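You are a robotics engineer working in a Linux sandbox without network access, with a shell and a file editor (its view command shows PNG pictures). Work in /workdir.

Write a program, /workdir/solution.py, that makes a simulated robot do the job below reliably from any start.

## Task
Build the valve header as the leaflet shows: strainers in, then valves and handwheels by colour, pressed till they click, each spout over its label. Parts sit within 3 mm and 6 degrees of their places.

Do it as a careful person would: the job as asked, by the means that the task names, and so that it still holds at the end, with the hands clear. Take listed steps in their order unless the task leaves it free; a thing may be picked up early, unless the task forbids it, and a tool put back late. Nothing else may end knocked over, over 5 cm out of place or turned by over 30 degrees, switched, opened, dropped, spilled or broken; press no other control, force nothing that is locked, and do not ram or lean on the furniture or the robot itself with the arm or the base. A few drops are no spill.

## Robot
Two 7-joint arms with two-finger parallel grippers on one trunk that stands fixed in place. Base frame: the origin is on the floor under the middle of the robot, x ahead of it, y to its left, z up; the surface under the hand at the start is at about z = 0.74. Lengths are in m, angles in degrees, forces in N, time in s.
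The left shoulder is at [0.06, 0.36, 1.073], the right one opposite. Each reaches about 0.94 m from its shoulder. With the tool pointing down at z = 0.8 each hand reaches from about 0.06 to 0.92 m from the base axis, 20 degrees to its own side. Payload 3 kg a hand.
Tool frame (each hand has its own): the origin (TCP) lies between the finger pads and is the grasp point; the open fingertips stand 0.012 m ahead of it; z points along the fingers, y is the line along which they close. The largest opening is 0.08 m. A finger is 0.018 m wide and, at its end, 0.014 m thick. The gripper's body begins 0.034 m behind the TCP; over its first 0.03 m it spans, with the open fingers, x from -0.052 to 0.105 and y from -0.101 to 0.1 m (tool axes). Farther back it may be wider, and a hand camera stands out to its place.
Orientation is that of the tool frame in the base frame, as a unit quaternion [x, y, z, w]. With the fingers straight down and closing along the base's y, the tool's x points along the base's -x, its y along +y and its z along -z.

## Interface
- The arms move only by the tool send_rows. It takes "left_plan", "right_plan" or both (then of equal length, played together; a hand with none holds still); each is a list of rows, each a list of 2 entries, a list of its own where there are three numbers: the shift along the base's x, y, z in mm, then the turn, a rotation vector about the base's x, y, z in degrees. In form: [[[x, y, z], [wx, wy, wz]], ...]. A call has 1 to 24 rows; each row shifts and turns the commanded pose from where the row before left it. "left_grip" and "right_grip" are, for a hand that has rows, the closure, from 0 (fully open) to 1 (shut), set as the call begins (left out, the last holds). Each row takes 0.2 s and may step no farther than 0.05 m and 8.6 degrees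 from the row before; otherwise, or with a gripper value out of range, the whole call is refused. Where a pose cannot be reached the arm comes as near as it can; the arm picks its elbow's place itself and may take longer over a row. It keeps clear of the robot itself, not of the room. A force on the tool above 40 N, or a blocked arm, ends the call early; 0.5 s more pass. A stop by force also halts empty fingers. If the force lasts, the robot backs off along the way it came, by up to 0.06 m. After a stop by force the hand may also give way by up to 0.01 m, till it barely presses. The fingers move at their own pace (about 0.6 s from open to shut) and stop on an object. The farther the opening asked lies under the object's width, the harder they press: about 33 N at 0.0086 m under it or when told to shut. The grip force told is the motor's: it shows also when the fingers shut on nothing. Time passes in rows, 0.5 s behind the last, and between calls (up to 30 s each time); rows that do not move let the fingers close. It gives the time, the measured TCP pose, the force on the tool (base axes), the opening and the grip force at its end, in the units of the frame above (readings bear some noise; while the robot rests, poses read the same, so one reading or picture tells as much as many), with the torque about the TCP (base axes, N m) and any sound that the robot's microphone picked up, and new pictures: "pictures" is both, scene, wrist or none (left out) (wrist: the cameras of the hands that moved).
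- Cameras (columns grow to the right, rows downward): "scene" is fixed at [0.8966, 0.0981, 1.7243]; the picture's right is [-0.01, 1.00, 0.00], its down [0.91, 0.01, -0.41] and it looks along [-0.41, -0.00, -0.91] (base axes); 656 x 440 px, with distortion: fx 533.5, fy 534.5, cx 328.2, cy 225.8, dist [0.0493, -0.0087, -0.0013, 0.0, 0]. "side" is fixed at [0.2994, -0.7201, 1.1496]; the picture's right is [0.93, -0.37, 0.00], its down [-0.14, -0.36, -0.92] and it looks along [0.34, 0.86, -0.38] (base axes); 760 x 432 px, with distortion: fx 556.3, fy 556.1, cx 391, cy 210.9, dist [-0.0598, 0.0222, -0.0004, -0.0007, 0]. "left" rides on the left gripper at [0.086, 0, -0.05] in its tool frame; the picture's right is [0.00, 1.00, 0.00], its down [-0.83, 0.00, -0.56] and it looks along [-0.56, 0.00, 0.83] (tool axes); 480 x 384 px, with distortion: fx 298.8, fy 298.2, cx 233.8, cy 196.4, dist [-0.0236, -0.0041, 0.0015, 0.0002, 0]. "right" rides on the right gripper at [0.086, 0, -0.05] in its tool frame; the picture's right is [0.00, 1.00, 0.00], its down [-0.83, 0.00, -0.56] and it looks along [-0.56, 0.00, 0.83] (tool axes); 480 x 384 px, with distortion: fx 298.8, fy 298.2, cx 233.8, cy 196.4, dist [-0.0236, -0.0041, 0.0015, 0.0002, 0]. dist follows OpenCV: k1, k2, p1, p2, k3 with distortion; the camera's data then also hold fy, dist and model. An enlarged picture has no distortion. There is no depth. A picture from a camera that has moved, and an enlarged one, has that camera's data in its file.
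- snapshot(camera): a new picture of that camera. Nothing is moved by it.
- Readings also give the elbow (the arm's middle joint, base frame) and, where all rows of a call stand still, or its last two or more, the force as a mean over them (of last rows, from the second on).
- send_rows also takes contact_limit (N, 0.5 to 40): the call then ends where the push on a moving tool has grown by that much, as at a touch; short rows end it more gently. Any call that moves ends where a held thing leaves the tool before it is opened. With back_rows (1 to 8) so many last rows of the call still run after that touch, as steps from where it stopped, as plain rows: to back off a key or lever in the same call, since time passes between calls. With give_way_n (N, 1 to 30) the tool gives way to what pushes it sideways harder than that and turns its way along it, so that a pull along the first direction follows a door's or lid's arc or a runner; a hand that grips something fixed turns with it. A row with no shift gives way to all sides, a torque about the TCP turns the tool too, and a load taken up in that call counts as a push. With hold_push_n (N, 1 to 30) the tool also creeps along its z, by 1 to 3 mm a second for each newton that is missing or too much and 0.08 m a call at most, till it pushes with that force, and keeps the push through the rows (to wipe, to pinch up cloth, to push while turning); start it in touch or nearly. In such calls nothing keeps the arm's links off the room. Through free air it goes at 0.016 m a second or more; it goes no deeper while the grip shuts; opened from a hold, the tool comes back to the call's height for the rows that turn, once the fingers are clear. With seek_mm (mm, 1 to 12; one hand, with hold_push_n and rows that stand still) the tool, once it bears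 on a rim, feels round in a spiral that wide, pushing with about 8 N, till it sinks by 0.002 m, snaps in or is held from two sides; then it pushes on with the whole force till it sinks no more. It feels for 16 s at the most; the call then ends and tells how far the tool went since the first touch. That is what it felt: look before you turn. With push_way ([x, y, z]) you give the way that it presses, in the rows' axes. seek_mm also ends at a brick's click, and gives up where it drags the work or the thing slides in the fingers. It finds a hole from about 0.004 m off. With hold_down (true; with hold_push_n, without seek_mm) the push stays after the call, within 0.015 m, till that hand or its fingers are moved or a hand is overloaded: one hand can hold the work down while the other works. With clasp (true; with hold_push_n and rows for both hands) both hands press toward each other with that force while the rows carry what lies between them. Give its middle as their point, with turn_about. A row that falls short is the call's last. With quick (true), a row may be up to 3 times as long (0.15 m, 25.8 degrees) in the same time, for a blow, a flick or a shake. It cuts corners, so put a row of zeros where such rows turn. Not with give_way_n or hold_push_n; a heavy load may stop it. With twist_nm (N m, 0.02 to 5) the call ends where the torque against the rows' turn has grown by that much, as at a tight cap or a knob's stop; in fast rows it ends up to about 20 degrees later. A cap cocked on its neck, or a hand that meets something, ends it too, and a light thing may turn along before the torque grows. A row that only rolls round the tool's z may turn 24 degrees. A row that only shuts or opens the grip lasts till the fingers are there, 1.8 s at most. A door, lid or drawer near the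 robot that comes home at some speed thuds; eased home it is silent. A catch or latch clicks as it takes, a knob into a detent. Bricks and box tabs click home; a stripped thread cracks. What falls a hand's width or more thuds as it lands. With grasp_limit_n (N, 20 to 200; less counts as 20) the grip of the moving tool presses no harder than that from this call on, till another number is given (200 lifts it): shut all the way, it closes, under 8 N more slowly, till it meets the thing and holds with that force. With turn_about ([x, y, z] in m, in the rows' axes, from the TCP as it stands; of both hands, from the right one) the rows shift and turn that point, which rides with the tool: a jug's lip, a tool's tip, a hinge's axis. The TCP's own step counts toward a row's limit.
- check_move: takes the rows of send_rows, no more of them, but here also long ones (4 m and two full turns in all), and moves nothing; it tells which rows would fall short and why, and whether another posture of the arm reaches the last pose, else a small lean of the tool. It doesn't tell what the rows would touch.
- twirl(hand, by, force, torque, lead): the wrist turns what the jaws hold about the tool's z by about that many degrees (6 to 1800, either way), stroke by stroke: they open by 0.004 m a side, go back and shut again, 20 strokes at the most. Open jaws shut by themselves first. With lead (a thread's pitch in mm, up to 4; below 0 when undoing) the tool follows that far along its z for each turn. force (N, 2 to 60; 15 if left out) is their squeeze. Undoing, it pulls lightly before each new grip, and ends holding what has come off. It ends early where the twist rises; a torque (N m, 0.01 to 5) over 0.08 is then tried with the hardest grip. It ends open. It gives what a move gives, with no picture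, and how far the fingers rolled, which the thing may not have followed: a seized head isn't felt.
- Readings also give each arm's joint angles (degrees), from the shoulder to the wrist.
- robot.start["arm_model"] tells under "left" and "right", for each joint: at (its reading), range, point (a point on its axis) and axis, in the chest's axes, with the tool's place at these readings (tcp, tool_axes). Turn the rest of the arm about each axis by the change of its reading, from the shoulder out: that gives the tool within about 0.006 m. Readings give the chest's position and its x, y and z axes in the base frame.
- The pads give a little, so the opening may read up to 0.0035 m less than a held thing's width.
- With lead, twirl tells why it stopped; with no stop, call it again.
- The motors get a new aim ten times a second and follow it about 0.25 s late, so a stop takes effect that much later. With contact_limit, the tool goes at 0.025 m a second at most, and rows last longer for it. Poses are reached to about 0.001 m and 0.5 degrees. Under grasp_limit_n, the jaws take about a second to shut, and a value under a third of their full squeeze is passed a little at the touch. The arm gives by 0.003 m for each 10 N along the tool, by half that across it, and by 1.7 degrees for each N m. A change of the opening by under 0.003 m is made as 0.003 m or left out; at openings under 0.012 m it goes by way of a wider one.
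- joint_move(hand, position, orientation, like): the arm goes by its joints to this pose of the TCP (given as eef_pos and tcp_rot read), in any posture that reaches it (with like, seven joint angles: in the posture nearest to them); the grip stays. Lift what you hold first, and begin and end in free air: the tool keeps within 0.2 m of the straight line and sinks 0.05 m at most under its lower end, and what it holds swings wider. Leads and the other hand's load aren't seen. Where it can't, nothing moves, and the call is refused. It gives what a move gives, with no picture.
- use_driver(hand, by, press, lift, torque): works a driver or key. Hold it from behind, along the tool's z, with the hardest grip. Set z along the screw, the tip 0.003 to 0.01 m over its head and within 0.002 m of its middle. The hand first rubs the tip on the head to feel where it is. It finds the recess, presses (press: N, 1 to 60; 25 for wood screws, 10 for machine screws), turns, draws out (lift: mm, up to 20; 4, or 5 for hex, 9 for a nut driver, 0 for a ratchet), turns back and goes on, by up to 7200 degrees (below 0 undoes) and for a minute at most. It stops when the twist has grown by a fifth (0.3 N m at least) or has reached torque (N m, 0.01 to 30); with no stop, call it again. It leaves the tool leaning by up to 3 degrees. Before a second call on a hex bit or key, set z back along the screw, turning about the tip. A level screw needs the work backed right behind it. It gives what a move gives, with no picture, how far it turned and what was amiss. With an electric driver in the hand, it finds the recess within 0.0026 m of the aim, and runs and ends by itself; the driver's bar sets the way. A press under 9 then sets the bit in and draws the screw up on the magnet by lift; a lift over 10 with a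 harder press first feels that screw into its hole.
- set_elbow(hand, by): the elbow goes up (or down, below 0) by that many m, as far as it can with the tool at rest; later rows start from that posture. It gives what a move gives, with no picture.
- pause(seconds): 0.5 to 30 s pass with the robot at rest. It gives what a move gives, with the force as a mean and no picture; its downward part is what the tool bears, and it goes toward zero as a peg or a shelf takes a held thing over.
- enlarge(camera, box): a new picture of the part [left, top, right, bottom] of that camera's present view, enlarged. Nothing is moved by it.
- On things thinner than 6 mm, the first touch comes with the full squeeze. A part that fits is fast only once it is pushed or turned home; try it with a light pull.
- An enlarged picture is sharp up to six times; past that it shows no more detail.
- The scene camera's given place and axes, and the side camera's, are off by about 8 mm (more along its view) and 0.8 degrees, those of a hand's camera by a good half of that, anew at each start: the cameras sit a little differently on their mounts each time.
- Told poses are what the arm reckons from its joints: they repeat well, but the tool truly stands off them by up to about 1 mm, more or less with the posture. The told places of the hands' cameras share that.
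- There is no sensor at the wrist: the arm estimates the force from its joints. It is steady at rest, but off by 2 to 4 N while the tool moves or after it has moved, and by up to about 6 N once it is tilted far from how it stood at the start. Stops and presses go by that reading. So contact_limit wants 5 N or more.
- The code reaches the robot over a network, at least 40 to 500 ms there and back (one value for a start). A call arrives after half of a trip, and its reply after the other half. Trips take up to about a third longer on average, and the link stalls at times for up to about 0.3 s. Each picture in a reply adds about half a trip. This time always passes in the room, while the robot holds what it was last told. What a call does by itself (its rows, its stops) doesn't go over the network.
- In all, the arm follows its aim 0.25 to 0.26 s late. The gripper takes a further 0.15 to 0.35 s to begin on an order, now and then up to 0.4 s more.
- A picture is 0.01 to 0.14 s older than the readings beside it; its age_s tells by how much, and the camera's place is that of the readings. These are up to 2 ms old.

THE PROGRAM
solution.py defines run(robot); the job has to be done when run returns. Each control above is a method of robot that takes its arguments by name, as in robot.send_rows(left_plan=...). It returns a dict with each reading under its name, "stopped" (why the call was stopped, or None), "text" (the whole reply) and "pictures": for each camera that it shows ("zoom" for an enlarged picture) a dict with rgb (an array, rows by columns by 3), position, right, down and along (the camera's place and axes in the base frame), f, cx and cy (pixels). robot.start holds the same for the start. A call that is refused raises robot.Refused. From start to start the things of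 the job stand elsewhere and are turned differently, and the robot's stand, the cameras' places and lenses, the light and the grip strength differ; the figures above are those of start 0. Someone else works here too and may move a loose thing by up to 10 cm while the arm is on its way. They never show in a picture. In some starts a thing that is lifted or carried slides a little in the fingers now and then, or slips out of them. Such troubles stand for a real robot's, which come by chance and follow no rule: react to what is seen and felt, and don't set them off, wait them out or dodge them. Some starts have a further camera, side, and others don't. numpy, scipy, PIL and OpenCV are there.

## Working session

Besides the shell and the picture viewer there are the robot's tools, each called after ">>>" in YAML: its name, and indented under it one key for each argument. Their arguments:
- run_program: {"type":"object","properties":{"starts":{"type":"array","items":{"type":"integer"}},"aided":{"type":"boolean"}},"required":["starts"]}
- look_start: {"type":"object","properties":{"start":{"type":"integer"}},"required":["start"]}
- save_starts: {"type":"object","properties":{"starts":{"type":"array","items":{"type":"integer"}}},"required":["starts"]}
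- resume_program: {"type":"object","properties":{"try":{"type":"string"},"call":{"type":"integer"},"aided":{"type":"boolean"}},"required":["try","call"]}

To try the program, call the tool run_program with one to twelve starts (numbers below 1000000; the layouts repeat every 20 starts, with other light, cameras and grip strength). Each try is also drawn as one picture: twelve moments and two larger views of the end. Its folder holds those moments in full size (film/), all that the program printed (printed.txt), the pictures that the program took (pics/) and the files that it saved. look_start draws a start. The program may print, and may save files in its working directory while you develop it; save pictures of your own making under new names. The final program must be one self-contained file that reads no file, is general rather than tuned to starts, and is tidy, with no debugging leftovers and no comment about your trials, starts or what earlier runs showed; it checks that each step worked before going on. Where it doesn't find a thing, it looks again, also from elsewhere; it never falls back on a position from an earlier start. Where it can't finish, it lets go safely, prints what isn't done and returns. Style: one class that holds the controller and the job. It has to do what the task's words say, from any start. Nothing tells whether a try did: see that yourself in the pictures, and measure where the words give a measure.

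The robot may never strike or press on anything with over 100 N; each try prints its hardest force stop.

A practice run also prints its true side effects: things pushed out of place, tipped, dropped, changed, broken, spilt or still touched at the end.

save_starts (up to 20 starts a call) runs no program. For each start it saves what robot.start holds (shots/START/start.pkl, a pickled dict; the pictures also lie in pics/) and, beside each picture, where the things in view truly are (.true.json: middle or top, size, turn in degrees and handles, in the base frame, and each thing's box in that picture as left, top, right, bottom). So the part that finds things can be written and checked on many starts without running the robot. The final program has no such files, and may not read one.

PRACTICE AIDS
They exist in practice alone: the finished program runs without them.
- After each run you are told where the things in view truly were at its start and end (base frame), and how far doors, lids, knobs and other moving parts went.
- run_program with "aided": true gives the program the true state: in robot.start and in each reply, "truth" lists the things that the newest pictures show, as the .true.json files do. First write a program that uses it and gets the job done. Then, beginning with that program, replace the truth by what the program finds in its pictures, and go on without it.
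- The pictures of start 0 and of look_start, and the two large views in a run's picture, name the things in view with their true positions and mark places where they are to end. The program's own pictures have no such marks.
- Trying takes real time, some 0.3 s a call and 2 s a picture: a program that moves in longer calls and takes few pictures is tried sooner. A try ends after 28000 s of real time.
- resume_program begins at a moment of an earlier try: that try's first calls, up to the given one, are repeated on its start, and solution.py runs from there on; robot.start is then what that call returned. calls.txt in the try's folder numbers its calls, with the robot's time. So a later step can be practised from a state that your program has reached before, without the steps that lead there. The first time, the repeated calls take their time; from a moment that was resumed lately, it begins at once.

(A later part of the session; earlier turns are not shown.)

```bash
cd /workdir; grep -E "^---|header|tray" layouts.txt | cut -c1-260
```

```text
--- 0 [0.5504, 0.2334, 1.013] [0.5423, -0.2527, 1.0474] [-0.0001, -0.0002, 1.073] [1.0, -0.0004, 0.0] {'scene': ((440, 656), 533.5), 'right': ((384, 480), 298.8), 'left': ((384, 480), 298.8), 'side': ((432, 760), 556.3)} [0.8966 0.0981 1.7243]
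    copper header [0.608, 0.078, 0.778] [0.34, 0.12, 0.076] -93.0 0 [0.74, 0.816]
    handwheel tray [0.615, -0.225, 0.747] [0.2, 0.19, 0.014] -90.0 0 [0.74, 0.754]
    header leaflet [0.839, 0.095, 0.873] [0.42, 0.193, 0.265] -91.0 0 [0.74, 1.005]
    valve tray [0.615, 0.385, 0.747] [0.2, 0.19, 0.014] -90.0 0 [0.74, 0.754]
--- 1 [0.5593, 0.1924, 1.0413] [0.5908, -0.2256, 1.0528] [0.0, 0.0001, 1.073] [1.0, -0.0004, 0.0] {'scene': ((440, 656), 363.2), 'right': ((384, 480), 298.8), 'left': ((384, 480), 298.8), 'side': ((432, 760), 556.3)} [0.5216 0.2232 1.7821]
    copper header [0.617, 0.092, 0.778] [0.34, 0.12, 0.076] -93.0 0 [0.74, 0.816]
    handwheel tray [0.615, -0.225, 0.747] [0.2, 0.19, 0.014] -90.0 0 [0.74, 0.754]
    header leaflet [0.83, 0.048, 0.873] [0.42, 0.193, 0.265] -92.0 0 [0.74, 1.005]
    valve tray [0.615, 0.385, 0.747] [0.2, 0.19, 0.014] -90.0 0 [0.74, 0.754]
--- 2 [0.5859, 0.3755, 1.0133] [0.5268, -0.21, 1.0198] [-0.0001, 0.0001, 1.073] [1.0, -0.0004, 0.0] {'scene': ((440, 656), 546.9), 'right': ((384, 480), 298.8), 'left': ((384, 480), 298.8), 'side': ((432, 760), 556.3)} [ 0.7902 -0.0088  1.7517]
    copper header [0.617, 0.133, 0.778] [0.34, 0.12, 0.076] -85.0 0 [0.74, 0.816]
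    handwheel tray [0.615, -0.175, 0.747] [0.2, 0.19, 0.014] -90.0 0 [0.74, 0.754]
    header leaflet [0.836, 0.12, 0.873] [0.42, 0.193, 0.265] -92.0 0 [0.74, 1.005]
    valve tray [0.615, 0.435, 0.747] [0.2, 0.19, 0.014] -90.0 0 [0.74, 0.754]
--- 3 [0.6119, 0.2961, 1.043] [0.488, -0.2113, 1.0898] [0.0001, -0.0001, 1.073] [1.0, 0.0, 0.0] {'scene': ((440, 656), 592.9), 'right': ((384, 480), 298.8), 'left': ((384, 480), 298.8), 'side': ((432, 760), 556.3)} [0.8124 0.297  2.0968]
    copper header [0.612, 0.08, 0.778] [0.34, 0.12, 0.076] -75.0 0 [0.74, 0.816]
    handwheel tray [0.615, -0.225, 0.747] [0.2, 0.19, 0.014] -90.0 0 [0.74, 0.754]
    header leaflet [0.83, 0.089, 0.873] [0.42, 0.193, 0.265] -91.0 0 [0.74, 1.005]
    valve tray [0.615, 0.385, 0.747] [0.2, 0.19, 0.014] -90.0 0 [0.74, 0.754]
--- 4 [0.5312, 0.139, 1.0573] [0.4276, -0.3057, 1.0568] [0.0, 0.0, 1.0729] [1.0, -0.0004, 0.0] {'scene': ((440, 656), 545.2), 'right': ((384, 480), 298.8), 'left': ((384, 480), 298.8), 'side': ((432, 760), 556.3)} [ 0.7922 -0.0104  1.7875]
    copper header [0.709, -0.011, 0.778] [0.34, 0.12, 0.076] -94.0 0 [0.74, 0.816]
    handwheel tray [0.715, -0.325, 0.747] [0.2, 0.19, 0.014] -90.0 0 [0.74, 0.754]
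    valve tray [0.715, 0.285, 0.747] [0.2, 0.19, 0.014] -90.0 0 [0.74, 0.754]
--- 5 [0.4928, 0.1913, 0.9929] [0.5418, -0.3545, 1.0455] [0.0, -0.0001, 1.0731] [1.0, 0.0, 0.0] {'scene': ((440, 656), 442.5), 'right': ((384, 480), 298.8), 'left': ((384, 480), 298.8), 'side': ((432, 760), 556.3)} [0.3724 0.2629 1.7267]
    copper header [0.668, 0.022, 0.778] [0.34, 0.12, 0.076] -91.0 0 [0.74, 0.816]
    handwheel tray [0.665, -0.275, 0.747] [0.2, 0.19, 0.014] -90.0 0 [0.74, 0.754]
    valve tray [0.665, 0.335, 0.747] [0.2, 0.19, 0.014] -90.0 0 [0.74, 0.754]
--- 6 [0.6212, 0.3066, 1.0219] [0.477, -0.2085, 1.0993] [0.0, 0.0002, 1.0729] [1.0, 0.0, 0.0] {'scene': ((440, 656), 553.4), 'right': ((384, 480), 298.8), 'left': ((384, 480), 298.8), 'side': ((432, 760), 489.0)} [0.5173 0.4369 2.1028]
    copper header [0.614, 0.137, 0.778] [0.34, 0.12, 0.076] -92.0 0 [0.74, 0.816]
    handwheel tray [0.615, -0.175, 0.747] [0.2, 0.19, 0.014] -90.0 0 [0.74, 0.754]
    header leaflet [0.843, 0.162, 0.873] [0.42, 0.193, 0.265] -91.0 0 [0.74, 1.005]
    valve tray [0.615, 0.435, 0.747] [0.2, 0.19, 0.014] -90.0 0 [0.74, 0.754]
--- 7 [0.5246, 0.1302, 1.009] [0.4544, -0.2763, 1.0012] [0.0, -0.0002, 1.0729] [1.0, 0.0, 0.0] {'scene': ((440, 656), 592.9), 'right': ((384, 480), 298.8), 'left': ((384, 480), 298.8), 'side': ((432, 760), 530.6)} [0.1659 0.2121 2.0496]
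    copper header [0.658, 0.025, 0.778] [0.34, 0.12, 0.076] -90.0 0 [0.74, 0.816]
    handwheel tray [0.665, -0.275, 0.747] [0.2, 0.19, 0.014] -90.0 0 [0.74, 0.754]
    header leaflet [0.883, 0.005, 0.873] [0.42, 0.193, 0.265] -91.0 0 [0.74, 1.005]
    valve tray [0.665, 0.335, 0.747] [0.2, 0.19, 0.014] -90.0 0 [0.74, 0.754]
--- 8 [0.6457, 0.1636, 1.0752] [0.5727, -0.267, 1.0131] [0.0002, 0.0, 1.073] [1.0, -0.0004, 0.0] {'scene': ((440, 656), 547.2), 'right': ((384, 480), 298.8), 'left': ((384, 480), 298.8), 'side': ((432, 760), 556.3)} [0.9395 0.0104 1.7242]
    copper header [0.659, 0.025, 0.778] [0.34, 0.12, 0.076] -95.0 0 [0.74, 0.816]
    handwheel tray [0.662, -0.273, 0.747] [0.2, 0.19, 0.014] -84.0 0 [0.74, 0.754]
    header leaflet [0.894, 0.019, 0.873] [0.42, 0.193, 0.265] -90.0 0 [0.74, 1.005]
    valve tray [0.665, 0.335, 0.747] [0.2, 0.19, 0.014] -90.0 0 [0.74, 0.754]
--- 9 [0.5966, 0.1632, 1.0879] [0.473, -0.3353, 1.0145] [-0.0001, 0.0001, 1.0729] [1.0, 0.0, 0.0] {'scene': ((440, 656), 529.9), 'right': ((384, 480), 298.8), 'left': ((384, 480), 298.8), 'side': ((432, 760), 556.3)} [0.8096 0.1149 1.7448]
    copper header [0.621, -0.01, 0.778] [0.34, 0.12, 0.076] -85.0 0 [0.74, 0.816]
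    handwheel tray [0.615, -0.325, 0.747] [0.2, 0.19, 0.014] -90.0 0 [0.74, 0.754]
    header leaflet [0.824, -0.052, 0.873] [0.42, 0.193, 0.265] -90.0 0 [0.74, 1.005]
    valve tray [0.615, 0.285, 0.747] [0.2, 0.19, 0.014] -90.0 0 [0.74, 0.754]
--- 10 [0.658, 0.202, 1.0162] [0.596, -0.26, 1.0922] [0.0, -0.0001, 1.0729] [1.0, -0.0004, 0.0] {'scene': ((440, 656), 592.9), 'right': ((384, 480), 298.8), 'left': ((384, 480), 298.8), 'side': ((432, 760), 530.9)} [0.7238 0.0984 2.1375]
    copper header [0.672, 0.03, 0.778] [0.34, 0.12, 0.076] -95.0 0 [0.74, 0.816]
    handwheel tray [0.665, -0.275, 0.747] [0.2, 0.19, 0.014] -90.0 0 [0.74, 0.754]
    header leaflet [0.882, 0.005, 0.873] [0.42, 0.193, 0.265] -89.0 0 [0.74, 1.005]
    valve tray [0.665, 0.335, 0.747] [0.2, 0.19, 0.014] -90.0 0 [0.74, 0.754]
--- 11 [0.4472, 0.2614, 0.9959] [0.5834, -0.1361, 1.0836] [0.0, 0.0001, 1.073] [1.0, -0.0004, 0.0] {'scene': ((440, 656), 541.5), 'right': ((384, 480), 298.8), 'left': ((384, 480), 298.8), 'side': ((432, 760), 556.3)} [0.3788 0.2553 1.7626]
    copper header [0.663, 0.168, 0.778] [0.34, 0.12, 0.076] -83.0 0 [0.74, 0.816]
    handwheel tray [0.664, -0.128, 0.747] [0.2, 0.19, 0.014] -93.0 0 [0.74, 0.754]
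    valve tray [0.665, 0.485, 0.747] [0.2, 0.19, 0.014] -90.0 0 [0.74, 0.754]
--- 12 [0.6499, 0.2021, 1.0508] [0.6385, -0.2199, 1.0402] [0.0001, 0.0001, 1.0728] [1.0, 0.0, 0.0] {'scene': ((440, 656), 539.2), 'right': ((384, 480), 298.8), 'left': ((384, 480), 298.8), 'side': ((432, 760), 556.3)} [0.9038 0.0623 1.7216]
    copper header [0.608, 0.076, 0.778] [0.34, 0.12, 0.076] -94.0 0 [0.74, 0.816]
    handwheel tray [0.615, -0.225, 0.747] [0.2, 0.19, 0.014] -90.0 0 [0.74, 0.754]
    header leaflet [0.838, 0.094, 0.873] [0.42, 0.193, 0.265] -88.0 0 [0.74, 1.005]
    valve tray [0.615, 0.385, 0.747] [0.2, 0.19, 0.014] -90.0 0 [0.74, 0.754]
--- 13 [0.6427, 0.1835, 1.0666] [0.5386, -0.2883, 1.0558] [0.0001, -0.0, 1.073] [1.0, -0.0004, 0.0] {'scene': ((440, 656), 583.1), 'right': ((384, 480), 298.8), 'left': ((384, 480), 298.8), 'side': ((432, 760), 556.3)} [0.7368 0.1547 2.1294]
    copper header [0.705, -0.01, 0.778] [0.34, 0.12, 0.076] -92.0 0 [0.74, 0.816]
    handwheel tray [0.715, -0.325, 0.747] [0.2, 0.19, 0.014] -90.0 0 [0.74, 0.754]
    header leaflet [0.942, -0.02, 0.873] [0.42, 0.193, 0.265] -90.0 0 [0.74, 1.005]
    valve tray [0.715, 0.285, 0.747] [0.2, 0.19, 0.014] -90.0 0 [0.74, 0.754]
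--- 14 [0.5639, 0.2414, 1.089] [0.5137, -0.1639, 1.0867] [0.0002, -0.0002, 1.073] [1.0, 0.0, 0.0] {'scene': ((440, 656), 545.5), 'right': ((384, 480), 298.8), 'left': ((384, 480), 298.8), 'side': ((432, 760), 522.0)} [0.8848 0.1826 1.722 ]
    copper header [0.617, 0.08, 0.778] [0.34, 0.12, 0.076] -102.0 0 [0.74, 0.816]
    handwheel tray [0.615, -0.223, 0.747] [0.2, 0.19, 0.014] -95.0 0 [0.74, 0.754]
    header leaflet [0.832, 0.089, 0.873] [0.42, 0.193, 0.265] -90.0 0 [0.74, 1.005]
    valve tray [0.615, 0.385, 0.747] [0.2, 0.19, 0.014] -90.0 0 [0.74, 0.754]
--- 15 [0.5095, 0.2666, 1.0534] [0.6192, -0.1625, 0.9959] [0.0001, 0.0, 1.0729] [1.0, -0.0004, 0.0] {'scene': ((440, 656), 562.0), 'right': ((384, 480), 298.8), 'left': ((384, 480), 298.8), 'side': ((432, 760), 466.3)} [0.4226 0.178  1.7626]
    copper header [0.707, 0.172, 0.778] [0.34, 0.12, 0.076] -101.0 0 [0.74, 0.816]
    handwheel tray [0.715, -0.125, 0.747] [0.2, 0.19, 0.014] -90.0 0 [0.74, 0.754]
    valve tray [0.715, 0.485, 0.747] [0.2, 0.19, 0.014] -90.0 0 [0.74, 0.754]
--- 16 [0.5267, 0.2424, 1.053] [0.5389, -0.2365, 1.048] [0.0001, 0.0001, 1.0728] [1.0, 0.0, 0.0] {'scene': ((440, 656), 310.3), 'right': ((384, 480), 298.8), 'left': ((384, 480), 298.8), 'side': ((432, 760), 553.5)} [6.7290e-01 5.0000e-04 1.7893e+00]
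    copper header [0.67, 0.076, 0.778] [0.34, 0.12, 0.076] -93.0 0 [0.74, 0.816]
    handwheel tray [0.665, -0.225, 0.747] [0.2, 0.19, 0.014] -90.0 0 [0.74, 0.754]
    header leaflet [0.887, 0.088, 0.873] [0.42, 0.193, 0.265] -90.0 0 [0.74, 1.005]
    valve tray [0.665, 0.385, 0.747] [0.2, 0.19, 0.014] -90.0 0 [0.74, 0.754]
--- 17 [0.6124, 0.2117, 1.095] [0.5981, -0.3022, 1.0482] [-0.0002, -0.0001, 1.0729] [1.0, -0.0004, 0.0] {'scene': ((440, 656), 429.4), 'right': ((384, 480), 298.8), 'left': ((384, 480), 298.8), 'side': ((432, 760), 556.3)} [0.8332 0.2642 1.7254]
    copper header [0.721, -0.029, 0.778] [0.34, 0.12, 0.076] -95.0 0 [0.74, 0.816]
    handwheel tray [0.715, -0.325, 0.747] [0.2, 0.19, 0.014] -90.0 0 [0.74, 0.754]
    valve tray [0.715, 0.285, 0.747] [0.2, 0.19, 0.014] -90.0 0 [0.74, 0.754]
--- 18 [0.5264, 0.1351, 1.0351] [0.4617, -0.3021, 0.9989] [-0.0, 0.0, 1.073] [1.0, -0.0004, 0.0] {'scene': ((440, 656), 475.4), 'right': ((384, 480), 298.8), 'left': ((384, 480), 298.8), 'side': ((432, 760), 409.2)} [0.3452 0.208  1.7193]
    copper header [0.668, -0.02, 0.778] [0.34, 0.12, 0.076] -81.0 0 [0.74, 0.816]
    handwheel tray [0.662, -0.32, 0.747] [0.2, 0.19, 0.014] -92.0 0 [0.74, 0.754]
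    header leaflet [0.886, -0.015, 0.873] [0.42, 0.193, 0.265] -91.0 0 [0.74, 1.005]
    valve tray [0.665, 0.285, 0.747] [0.2, 0.19, 0.014] -90.0 0 [0.74, 0.754]
--- 19 [0.5424, 0.2377, 1.0629] [0.5948, -0.3671, 1.0776] [0.0, -0.0001, 1.0732] [1.0, -0.0004, 0.0] {'scene': ((440, 656), 356.7), 'right': ((384, 480), 298.8), 'left': ((384, 480), 298.8), 'side': ((432, 760), 556.3)} [ 0.6627 -0.0087  1.7933]
    copper header [0.675, 0.035, 0.778] [0.34, 0.12, 0.076] -83.0 0 [0.74, 0.816]
    handwheel tray [0.657, -0.275, 0.747] [0.2, 0.19, 0.014] -98.0 0 [0.74, 0.754]
    valve tray [0.665, 0.335, 0.747] [0.2, 0.19, 0.014] -90.0 0 [0.74, 0.754]
```

View /workdir/tmp/scene0.jpg

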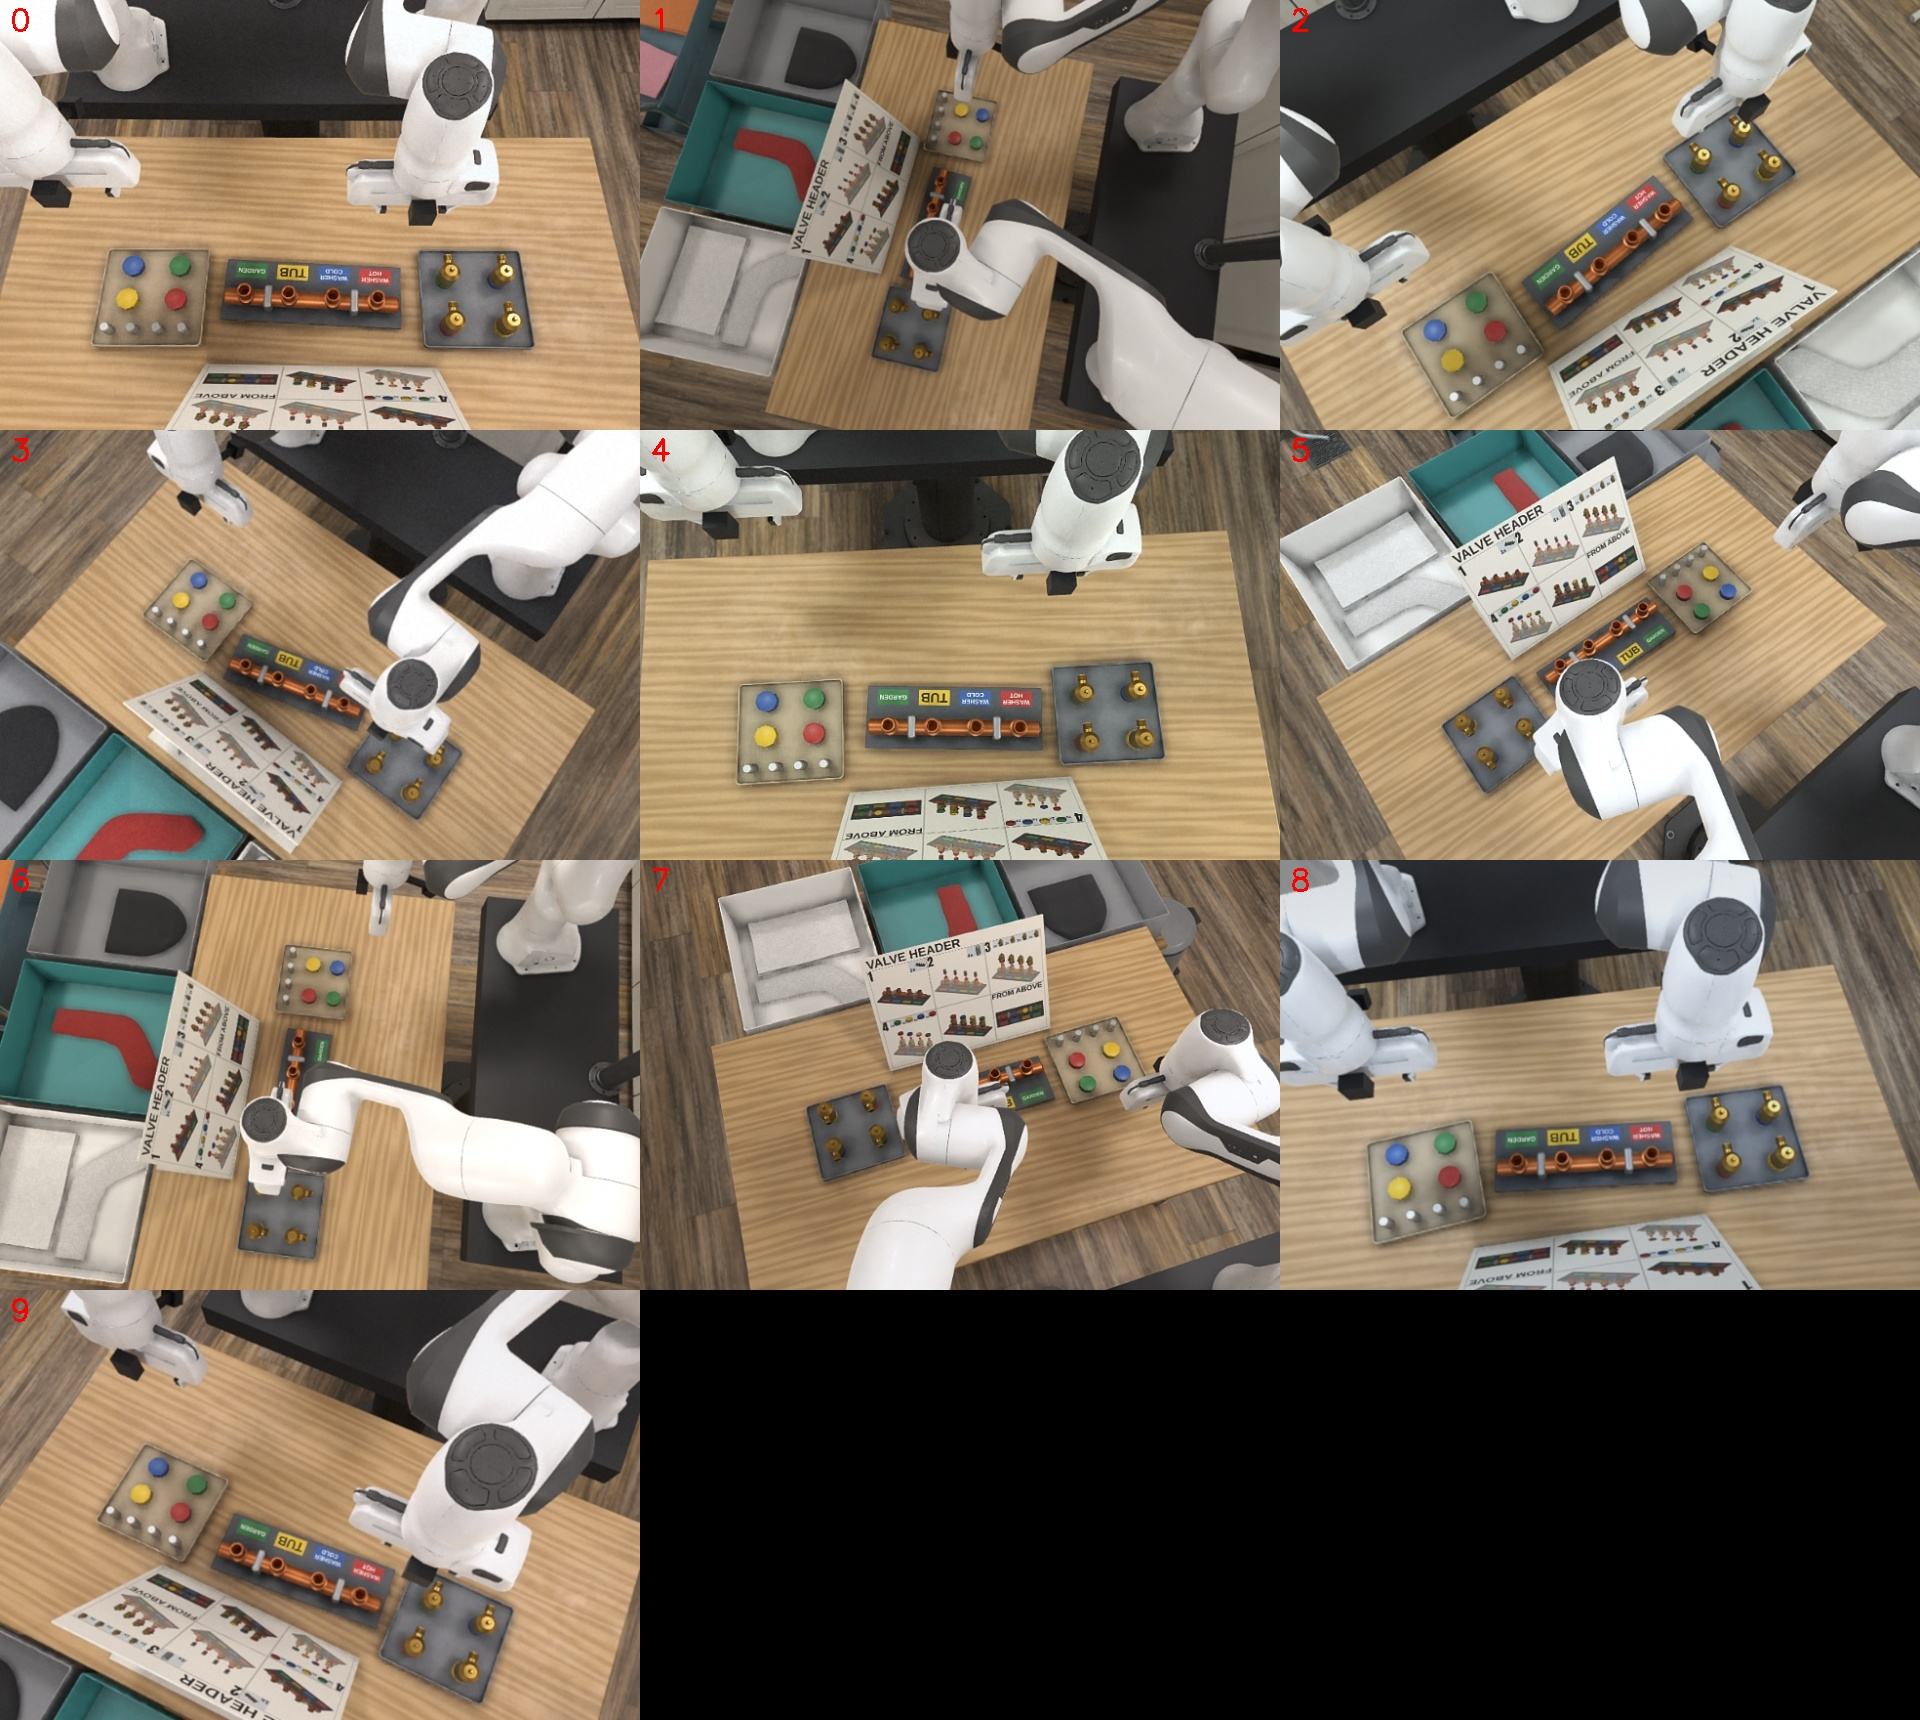

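View /workdir/tmp/scene1.jpg

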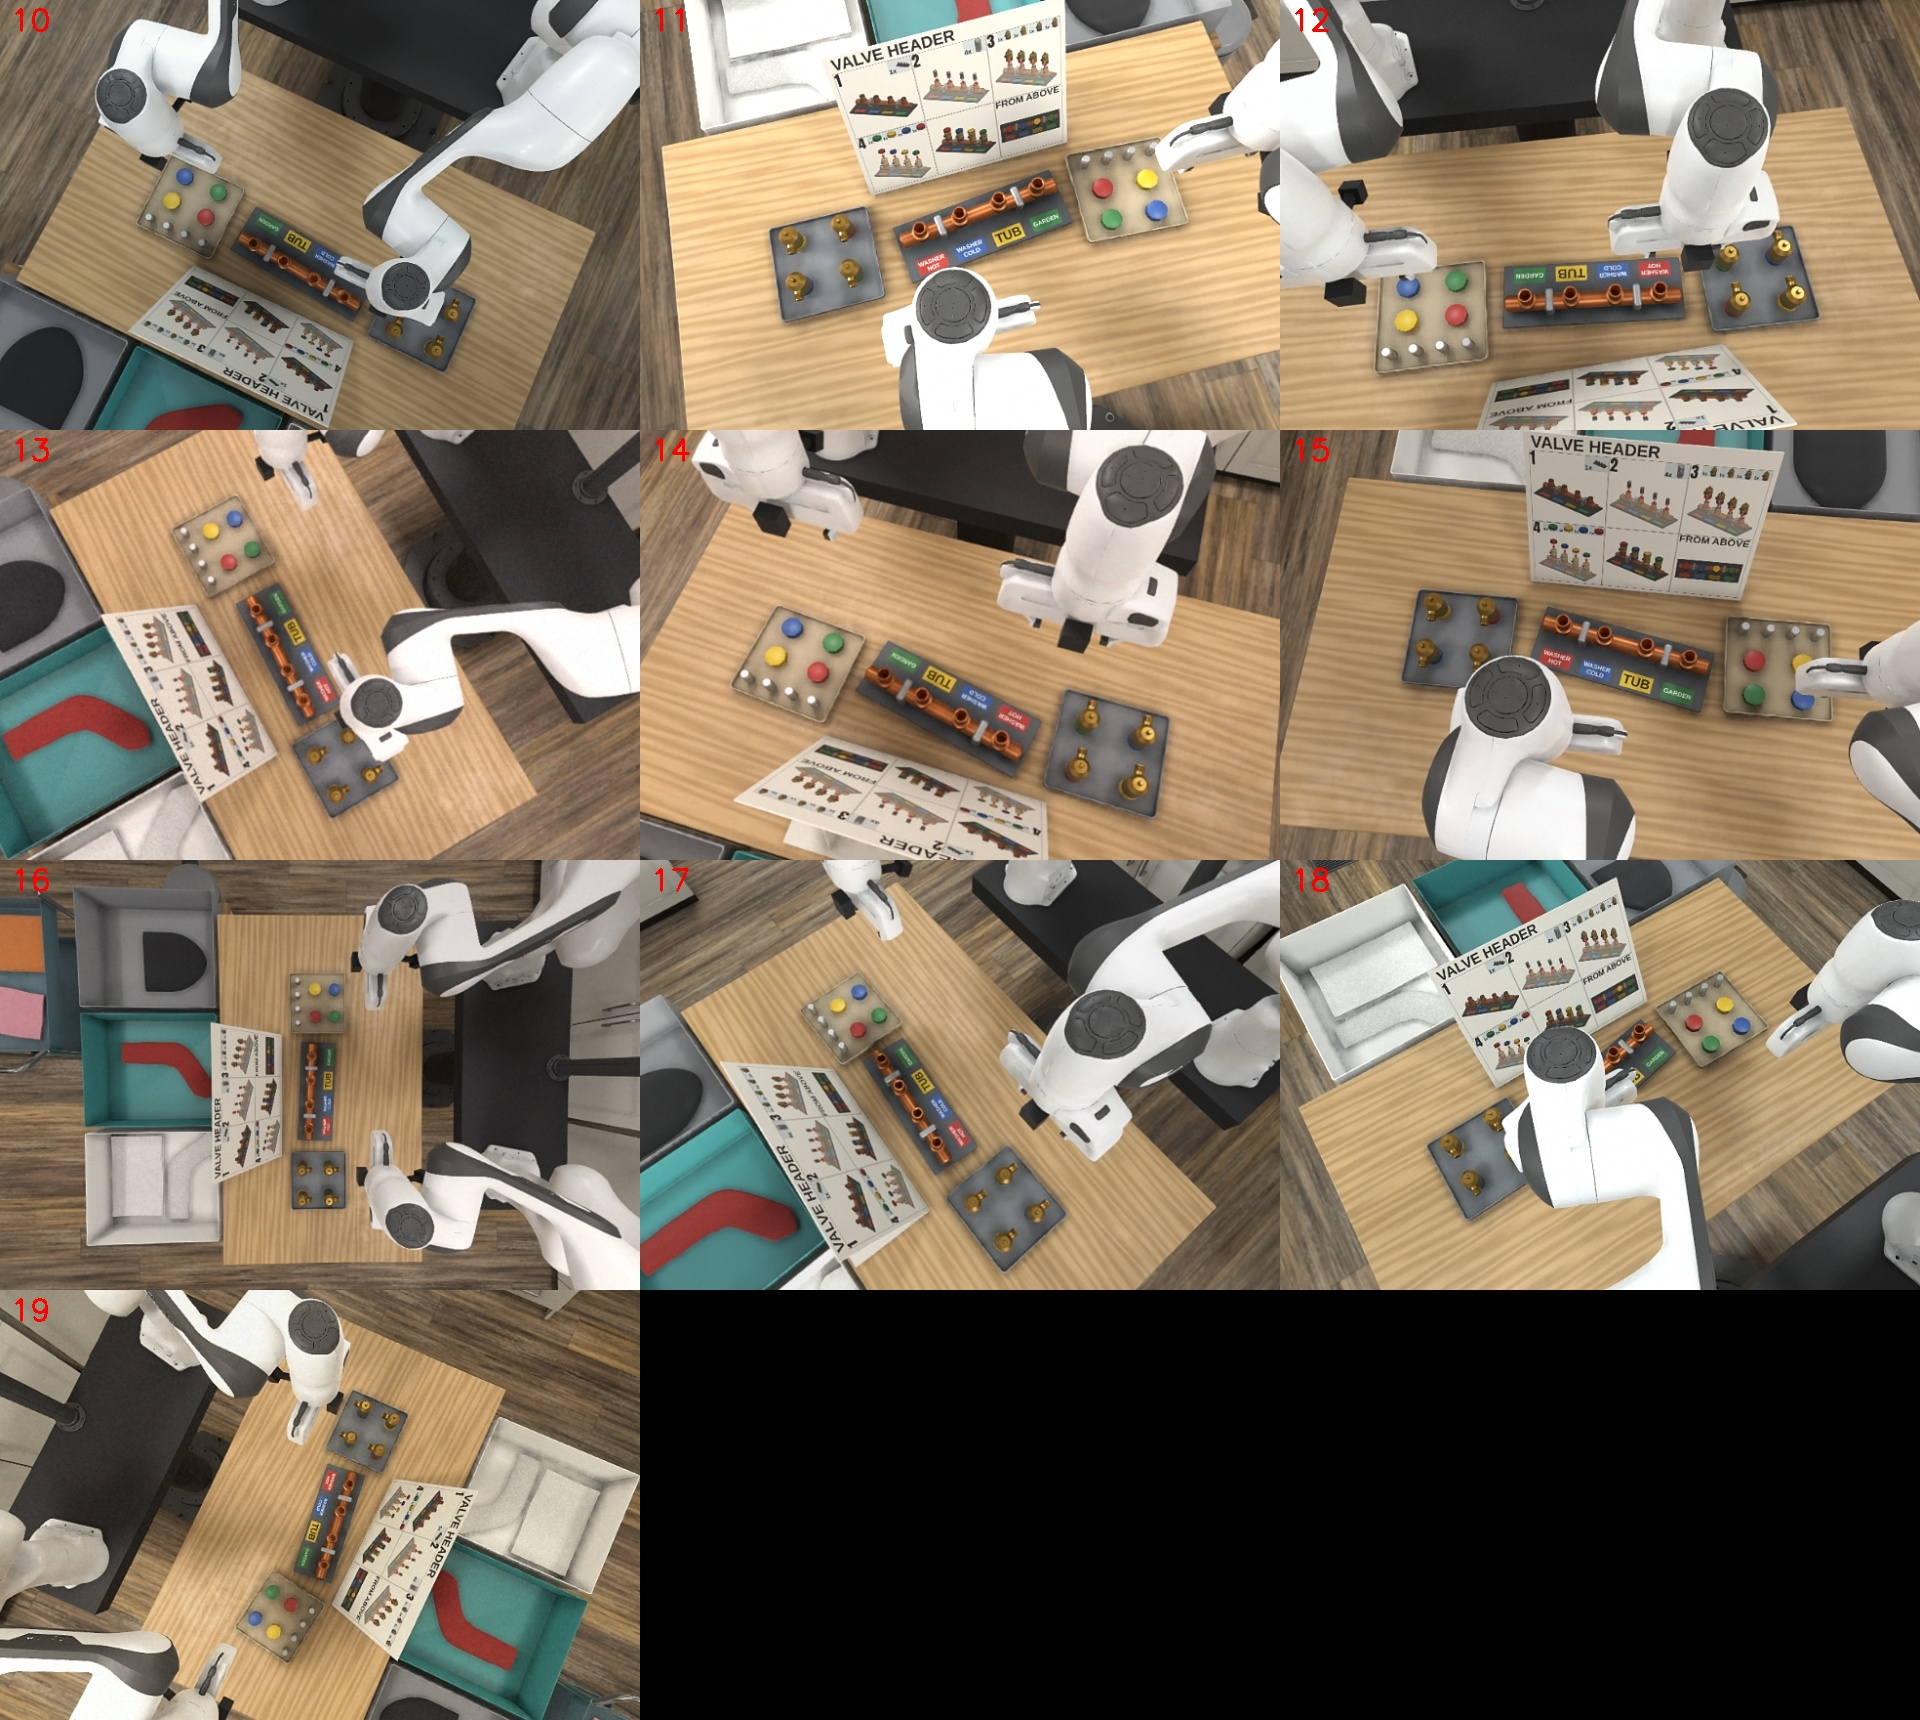

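```bash
cd /workdir; cat > solution.py <<'EOF'
import numpy as np, cv2
def proj(p, X):
    d=np.asarray(X)-p['position']
    x,y,z=d@p['right'],d@p['down'],d@p['along']
    return np.array([p['cx']+p['f']*x/z,p['cy']+p['f']*y/z])
def run(robot):
    s=robot.start
    print(s['truth'])
    sc=s['pictures']['scene']
    for box in [(180,0,450,200),(190,50,330,130),(270,30,390,120),(350,10,450,100),(210,120,310,200),(290,110,380,190),(360,90,450,160)]:
        r=robot.enlarge(camera='scene',box=list(box))
        print(r['text'], {k:(v if k!='rgb' else v.shape) for k,v in r['pictures']['zoom'].items()})
    sd=s['pictures']['side']
    T=s['truth'] if isinstance(s['truth'],list) else s['truth']['things']
    for t in T:
        if t['name'] in('red push-fit valve','green push-fit valve','red handwheel','copper header') or (t['name']=='mesh strainer' and t['centre'][1]<-0.18):
            u=proj(sd,t['centre']); w=45 if 'header' not in t['name'] else 90
            r=robot.enlarge(camera='side',box=[int(u[0]-w),int(u[1]-w*.75),int(u[0]+w),int(u[1]+w*.75)])
            print(t['name'],r['text'])
EOF
```

```text
(no output)
```

>>> run_program:
  starts: [11]
  aided: true

```text
start 11: the program ran to its end; ended at 4 s after 12 calls; force stops 0; side effects: none; picture: runs/002_start11/film.png
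truly, at the start (base frame, m): copper header middle [0.663, 0.168, 0.778], turned -83.0 degrees; mesh strainer middle [0.734, -0.062, 0.764], turned -93.0 degrees; mesh strainer middle [0.731, -0.108, 0.764], turned -93.0 degrees; mesh strainer middle [0.729, -0.154, 0.764], turned -93.0 degrees; mesh strainer middle [0.727, -0.2, 0.764], turned -93.0 degrees; red push-fit valve middle [0.712, 0.435, 0.781], turned -90.0 degrees; red handwheel middle [0.675, -0.083, 0.753], turned -93.0 degrees; blue push-fit valve middle [0.622, 0.535, 0.781], turned -90.0 degrees; blue handwheel middle [0.604, -0.17, 0.753], turned -93.0 degrees; yellow push-fit valve middle [0.712, 0.535, 0.781], turned -90.0 degrees; yellow handwheel middle [0.67, -0.173, 0.753], turned -93.0 degrees; green push-fit valve middle [0.622, 0.435, 0.781], turned -90.0 degrees; green handwheel middle [0.609, -0.08, 0.753], turned -93.0 degrees; handwheel tray middle [0.664, -0.128, 0.747], turned -93.0 degrees; valve tray middle [0.665, 0.485, 0.747], turned -90.0 degrees
truly, at the end (base frame, m): copper header middle [0.663, 0.168, 0.778], turned -83.0 degrees; mesh strainer middle [0.734, -0.062, 0.764], turned -93.0 degrees; mesh strainer middle [0.731, -0.108, 0.764], turned -93.0 degrees; mesh strainer middle [0.729, -0.154, 0.764], turned -93.0 degrees; mesh strainer middle [0.727, -0.2, 0.764], turned -93.0 degrees; red push-fit valve middle [0.712, 0.435, 0.781], turned -90.0 degrees; red handwheel middle [0.675, -0.083, 0.753], turned -93.0 degrees; blue push-fit valve middle [0.622, 0.535, 0.781], turned -90.0 degrees; blue handwheel middle [0.604, -0.17, 0.753], turned -93.0 degrees; yellow push-fit valve middle [0.712, 0.535, 0.781], turned -90.0 degrees; yellow handwheel middle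 [0.67, -0.173, 0.753], turned -93.0 degrees; green push-fit valve middle [0.622, 0.435, 0.781], turned -90.0 degrees; green handwheel middle [0.609, -0.08, 0.753], turned -93.0 degrees; handwheel tray middle [0.664, -0.128, 0.747], turned -93.0 degrees; valve tray middle [0.665, 0.485, 0.747], turned -90.0 degrees
19, 0.014], 'yaw': -90.0, 'tilt': 0, 'foot_top_z': [0.74, 0.754]}]
2.25 times; it has an f, cx and cy of its own {'position': array([0.3788, 0.2553, 1.7626]), 'right': array([-0.2496, -0.9684,  0.    ]), 'down': array([-0.9285,  0.2393, -0.284 ]), 'along': array([ 0.275 , -0.0709, -0.9588]), 'f': 1216.0, 'cx': 357.2, 'cy': 501.2, 'age_s': 0.019, 'rgb': (444, 656, 3)}
4.71 times; it has an f, cx and cy of its own {'position': array([0.3788, 0.2553, 1.7626]), 'right': array([-0.2496, -0.9684,  0.    ]), 'down': array([-0.9285,  0.2393, -0.284 ]), 'along': array([ 0.275 , -0.0709, -0.9588]), 'f': 2550.0, 'cx': 647.5, 'cy': 856.3, 'age_s': 0.026, 'rgb': (444, 656, 3)}
5.00 times; it has an f, cx and cy of its own {'position': array([0.3788, 0.2553, 1.7626]), 'right': array([-0.2496, -0.9684,  0.    ]), 'down': array([-0.9285,  0.2393, -0.284 ]), 'along': array([ 0.275 , -0.0709, -0.9588]), 'f': 2708.5, 'cx': 319.0, 'cy': 970.4, 'age_s': 0.02, 'rgb': (444, 656, 3)}
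5.00 times; it has an f, cx and cy of its own {'position': array([0.3788, 0.2553, 1.7626]), 'right': array([-0.2496, -0.9684,  0.    ]), 'down': array([-0.9285,  0.2393, -0.284 ]), 'along': array([ 0.275 , -0.0709, -0.9588]), 'f': 2708.5, 'cx': -29.0, 'cy': 1068.0, 'age_s': 0.037, 'rgb': (444, 656, 3)}
5.57 times; it has an f, cx and cy of its own {'position': array([0.3788, 0.2553, 1.7626]), 'right': array([-0.2496, -0.9684,  0.    ]), 'down': array([-0.9285,  0.2393, -0.284 ]), 'along': array([ 0.275 , -0.0709, -0.9588]), 'f': 3018.3, 'cx': 707.1, 'cy': 586.9, 'age_s': 0.03, 'rgb': (444, 656, 3)}
5.58 times; it has an f, cx and cy of its own {'position': array([0.3788, 0.2553, 1.7626]), 'right': array([-0.2496, -0.9684,  0.    ]), 'down': array([-0.9285,  0.2393, -0.284 ]), 'along': array([ 0.275 , -0.0709, -0.9588]), 'f': 3021.4, 'cx': 290.0, 'cy': 642.9, 'age_s': 0.044, 'rgb': (444, 656, 3)}
6.37 times; it has an f, cx and cy of its own {'position': array([0.3788, 0.2553, 1.7626]), 'right': array([-0.2496, -0.9684,  0.    ]), 'down': array([-0.9285,  0.2393, -0.284 ]), 'along': array([ 0.275 , -0.0709, -0.9588]), 'f': 3452.0, 'cx': -160.2, 'cy': 860.5, 'age_s': 0.038, 'rgb': (444, 656, 3)}
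copper header 3.20 times; it has an f, cx and cy of its own
mesh strainer 6.32 times; it has an f, cx and cy of its own
red push-fit valve 6.26 times; it has an f, cx and cy of its own
red handwheel 6.30 times; it has an f, cx and cy of its own
green push-fit valve 6.41 times; it has an f, cx and cy of its own
```

```bash
cd /workdir; ls runs runs/002_start11 runs/002_start11/*/; cat runs/002_start11/calls.txt; cat > mont.py <<'EOF'
import sys,cv2,numpy as np
def mont(files,out,cols=3,w=None,label=True):
    ims=[cv2.imread(f) if isinstance(f,str) else f for f in files]
    if w: ims=[cv2.resize(i,(w,int(i.shape[0]*w/i.shape[1])),interpolation=cv2.INTER_AREA if w<i.shape[1] else cv2.INTER_CUBIC) for i in ims]
    H=max(i.shape[0] for i in ims);W=max(i.shape[1] for i in ims)
    rows=(len(ims)+cols-1)//cols
    M=np.zeros((rows*H,cols*W,3),np.uint8)
    for k,i in enumerate(ims):
        i=i.copy()
        if label and isinstance(files[k],str): cv2.putText(i,files[k].split('/')[-1][:-4],(4,14),0,0.5,(255,0,255),1)
        M[k//cols*H:k//cols*H+i.shape[0],k%cols*W:k%cols*W+i.shape[1]]=i
    cv2.imwrite(out,M)
if __name__=='__main__':
    mont(sys.argv[4:],sys.argv[1],int(sys.argv[2]),int(sys.argv[3]) or None)
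EOF
F=$(ls runs/002_start11/pics/*zoom*.png); python3 mont.py tmp/a.jpg 3 0 $(echo "$F" | head -7 | tail -6); python3 mont.py tmp/b.jpg 3 0 $(echo "$F" | tail -5)
```

```text
runs:
002_start11

runs/002_start11:
calls.txt
film
film.png
pics
printed.txt
solution.py

runs/002_start11/film/:
00_0s.png
01_0s.png
02_0s.png
03_0s.png
04_0s.png
05_0s.png
06_4s.png
07_4s.png
08_4s.png
09_4s.png
10_4s.png
11_4s.png

runs/002_start11/pics/:
000_left.json
000_left.png
000_right.json
000_right.png
000_scene.json
000_scene.png
000_side.json
000_side.png
001_zoom.json
001_zoom.png
002_zoom.json
002_zoom.png
003_zoom.json
003_zoom.png
004_zoom.json
004_zoom.png
005_zoom.json
005_zoom.png
006_zoom.json
006_zoom.png
007_zoom.json
007_zoom.png
008_zoom.json
008_zoom.png
009_zoom.json
009_zoom.png
010_zoom.json
010_zoom.png
011_zoom.json
011_zoom.png
012_zoom.json
012_zoom.png
1 0.1 s enlarge
2 0.5 s enlarge
3 0.8 s enlarge
4 1.2 s enlarge
5 1.6 s enlarge
6 1.9 s enlarge
7 2.3 s enlarge
8 2.6 s enlarge
9 3.0 s enlarge
10 3.4 s enlarge
11 3.8 s enlarge
12 4.1 s enlarge
```

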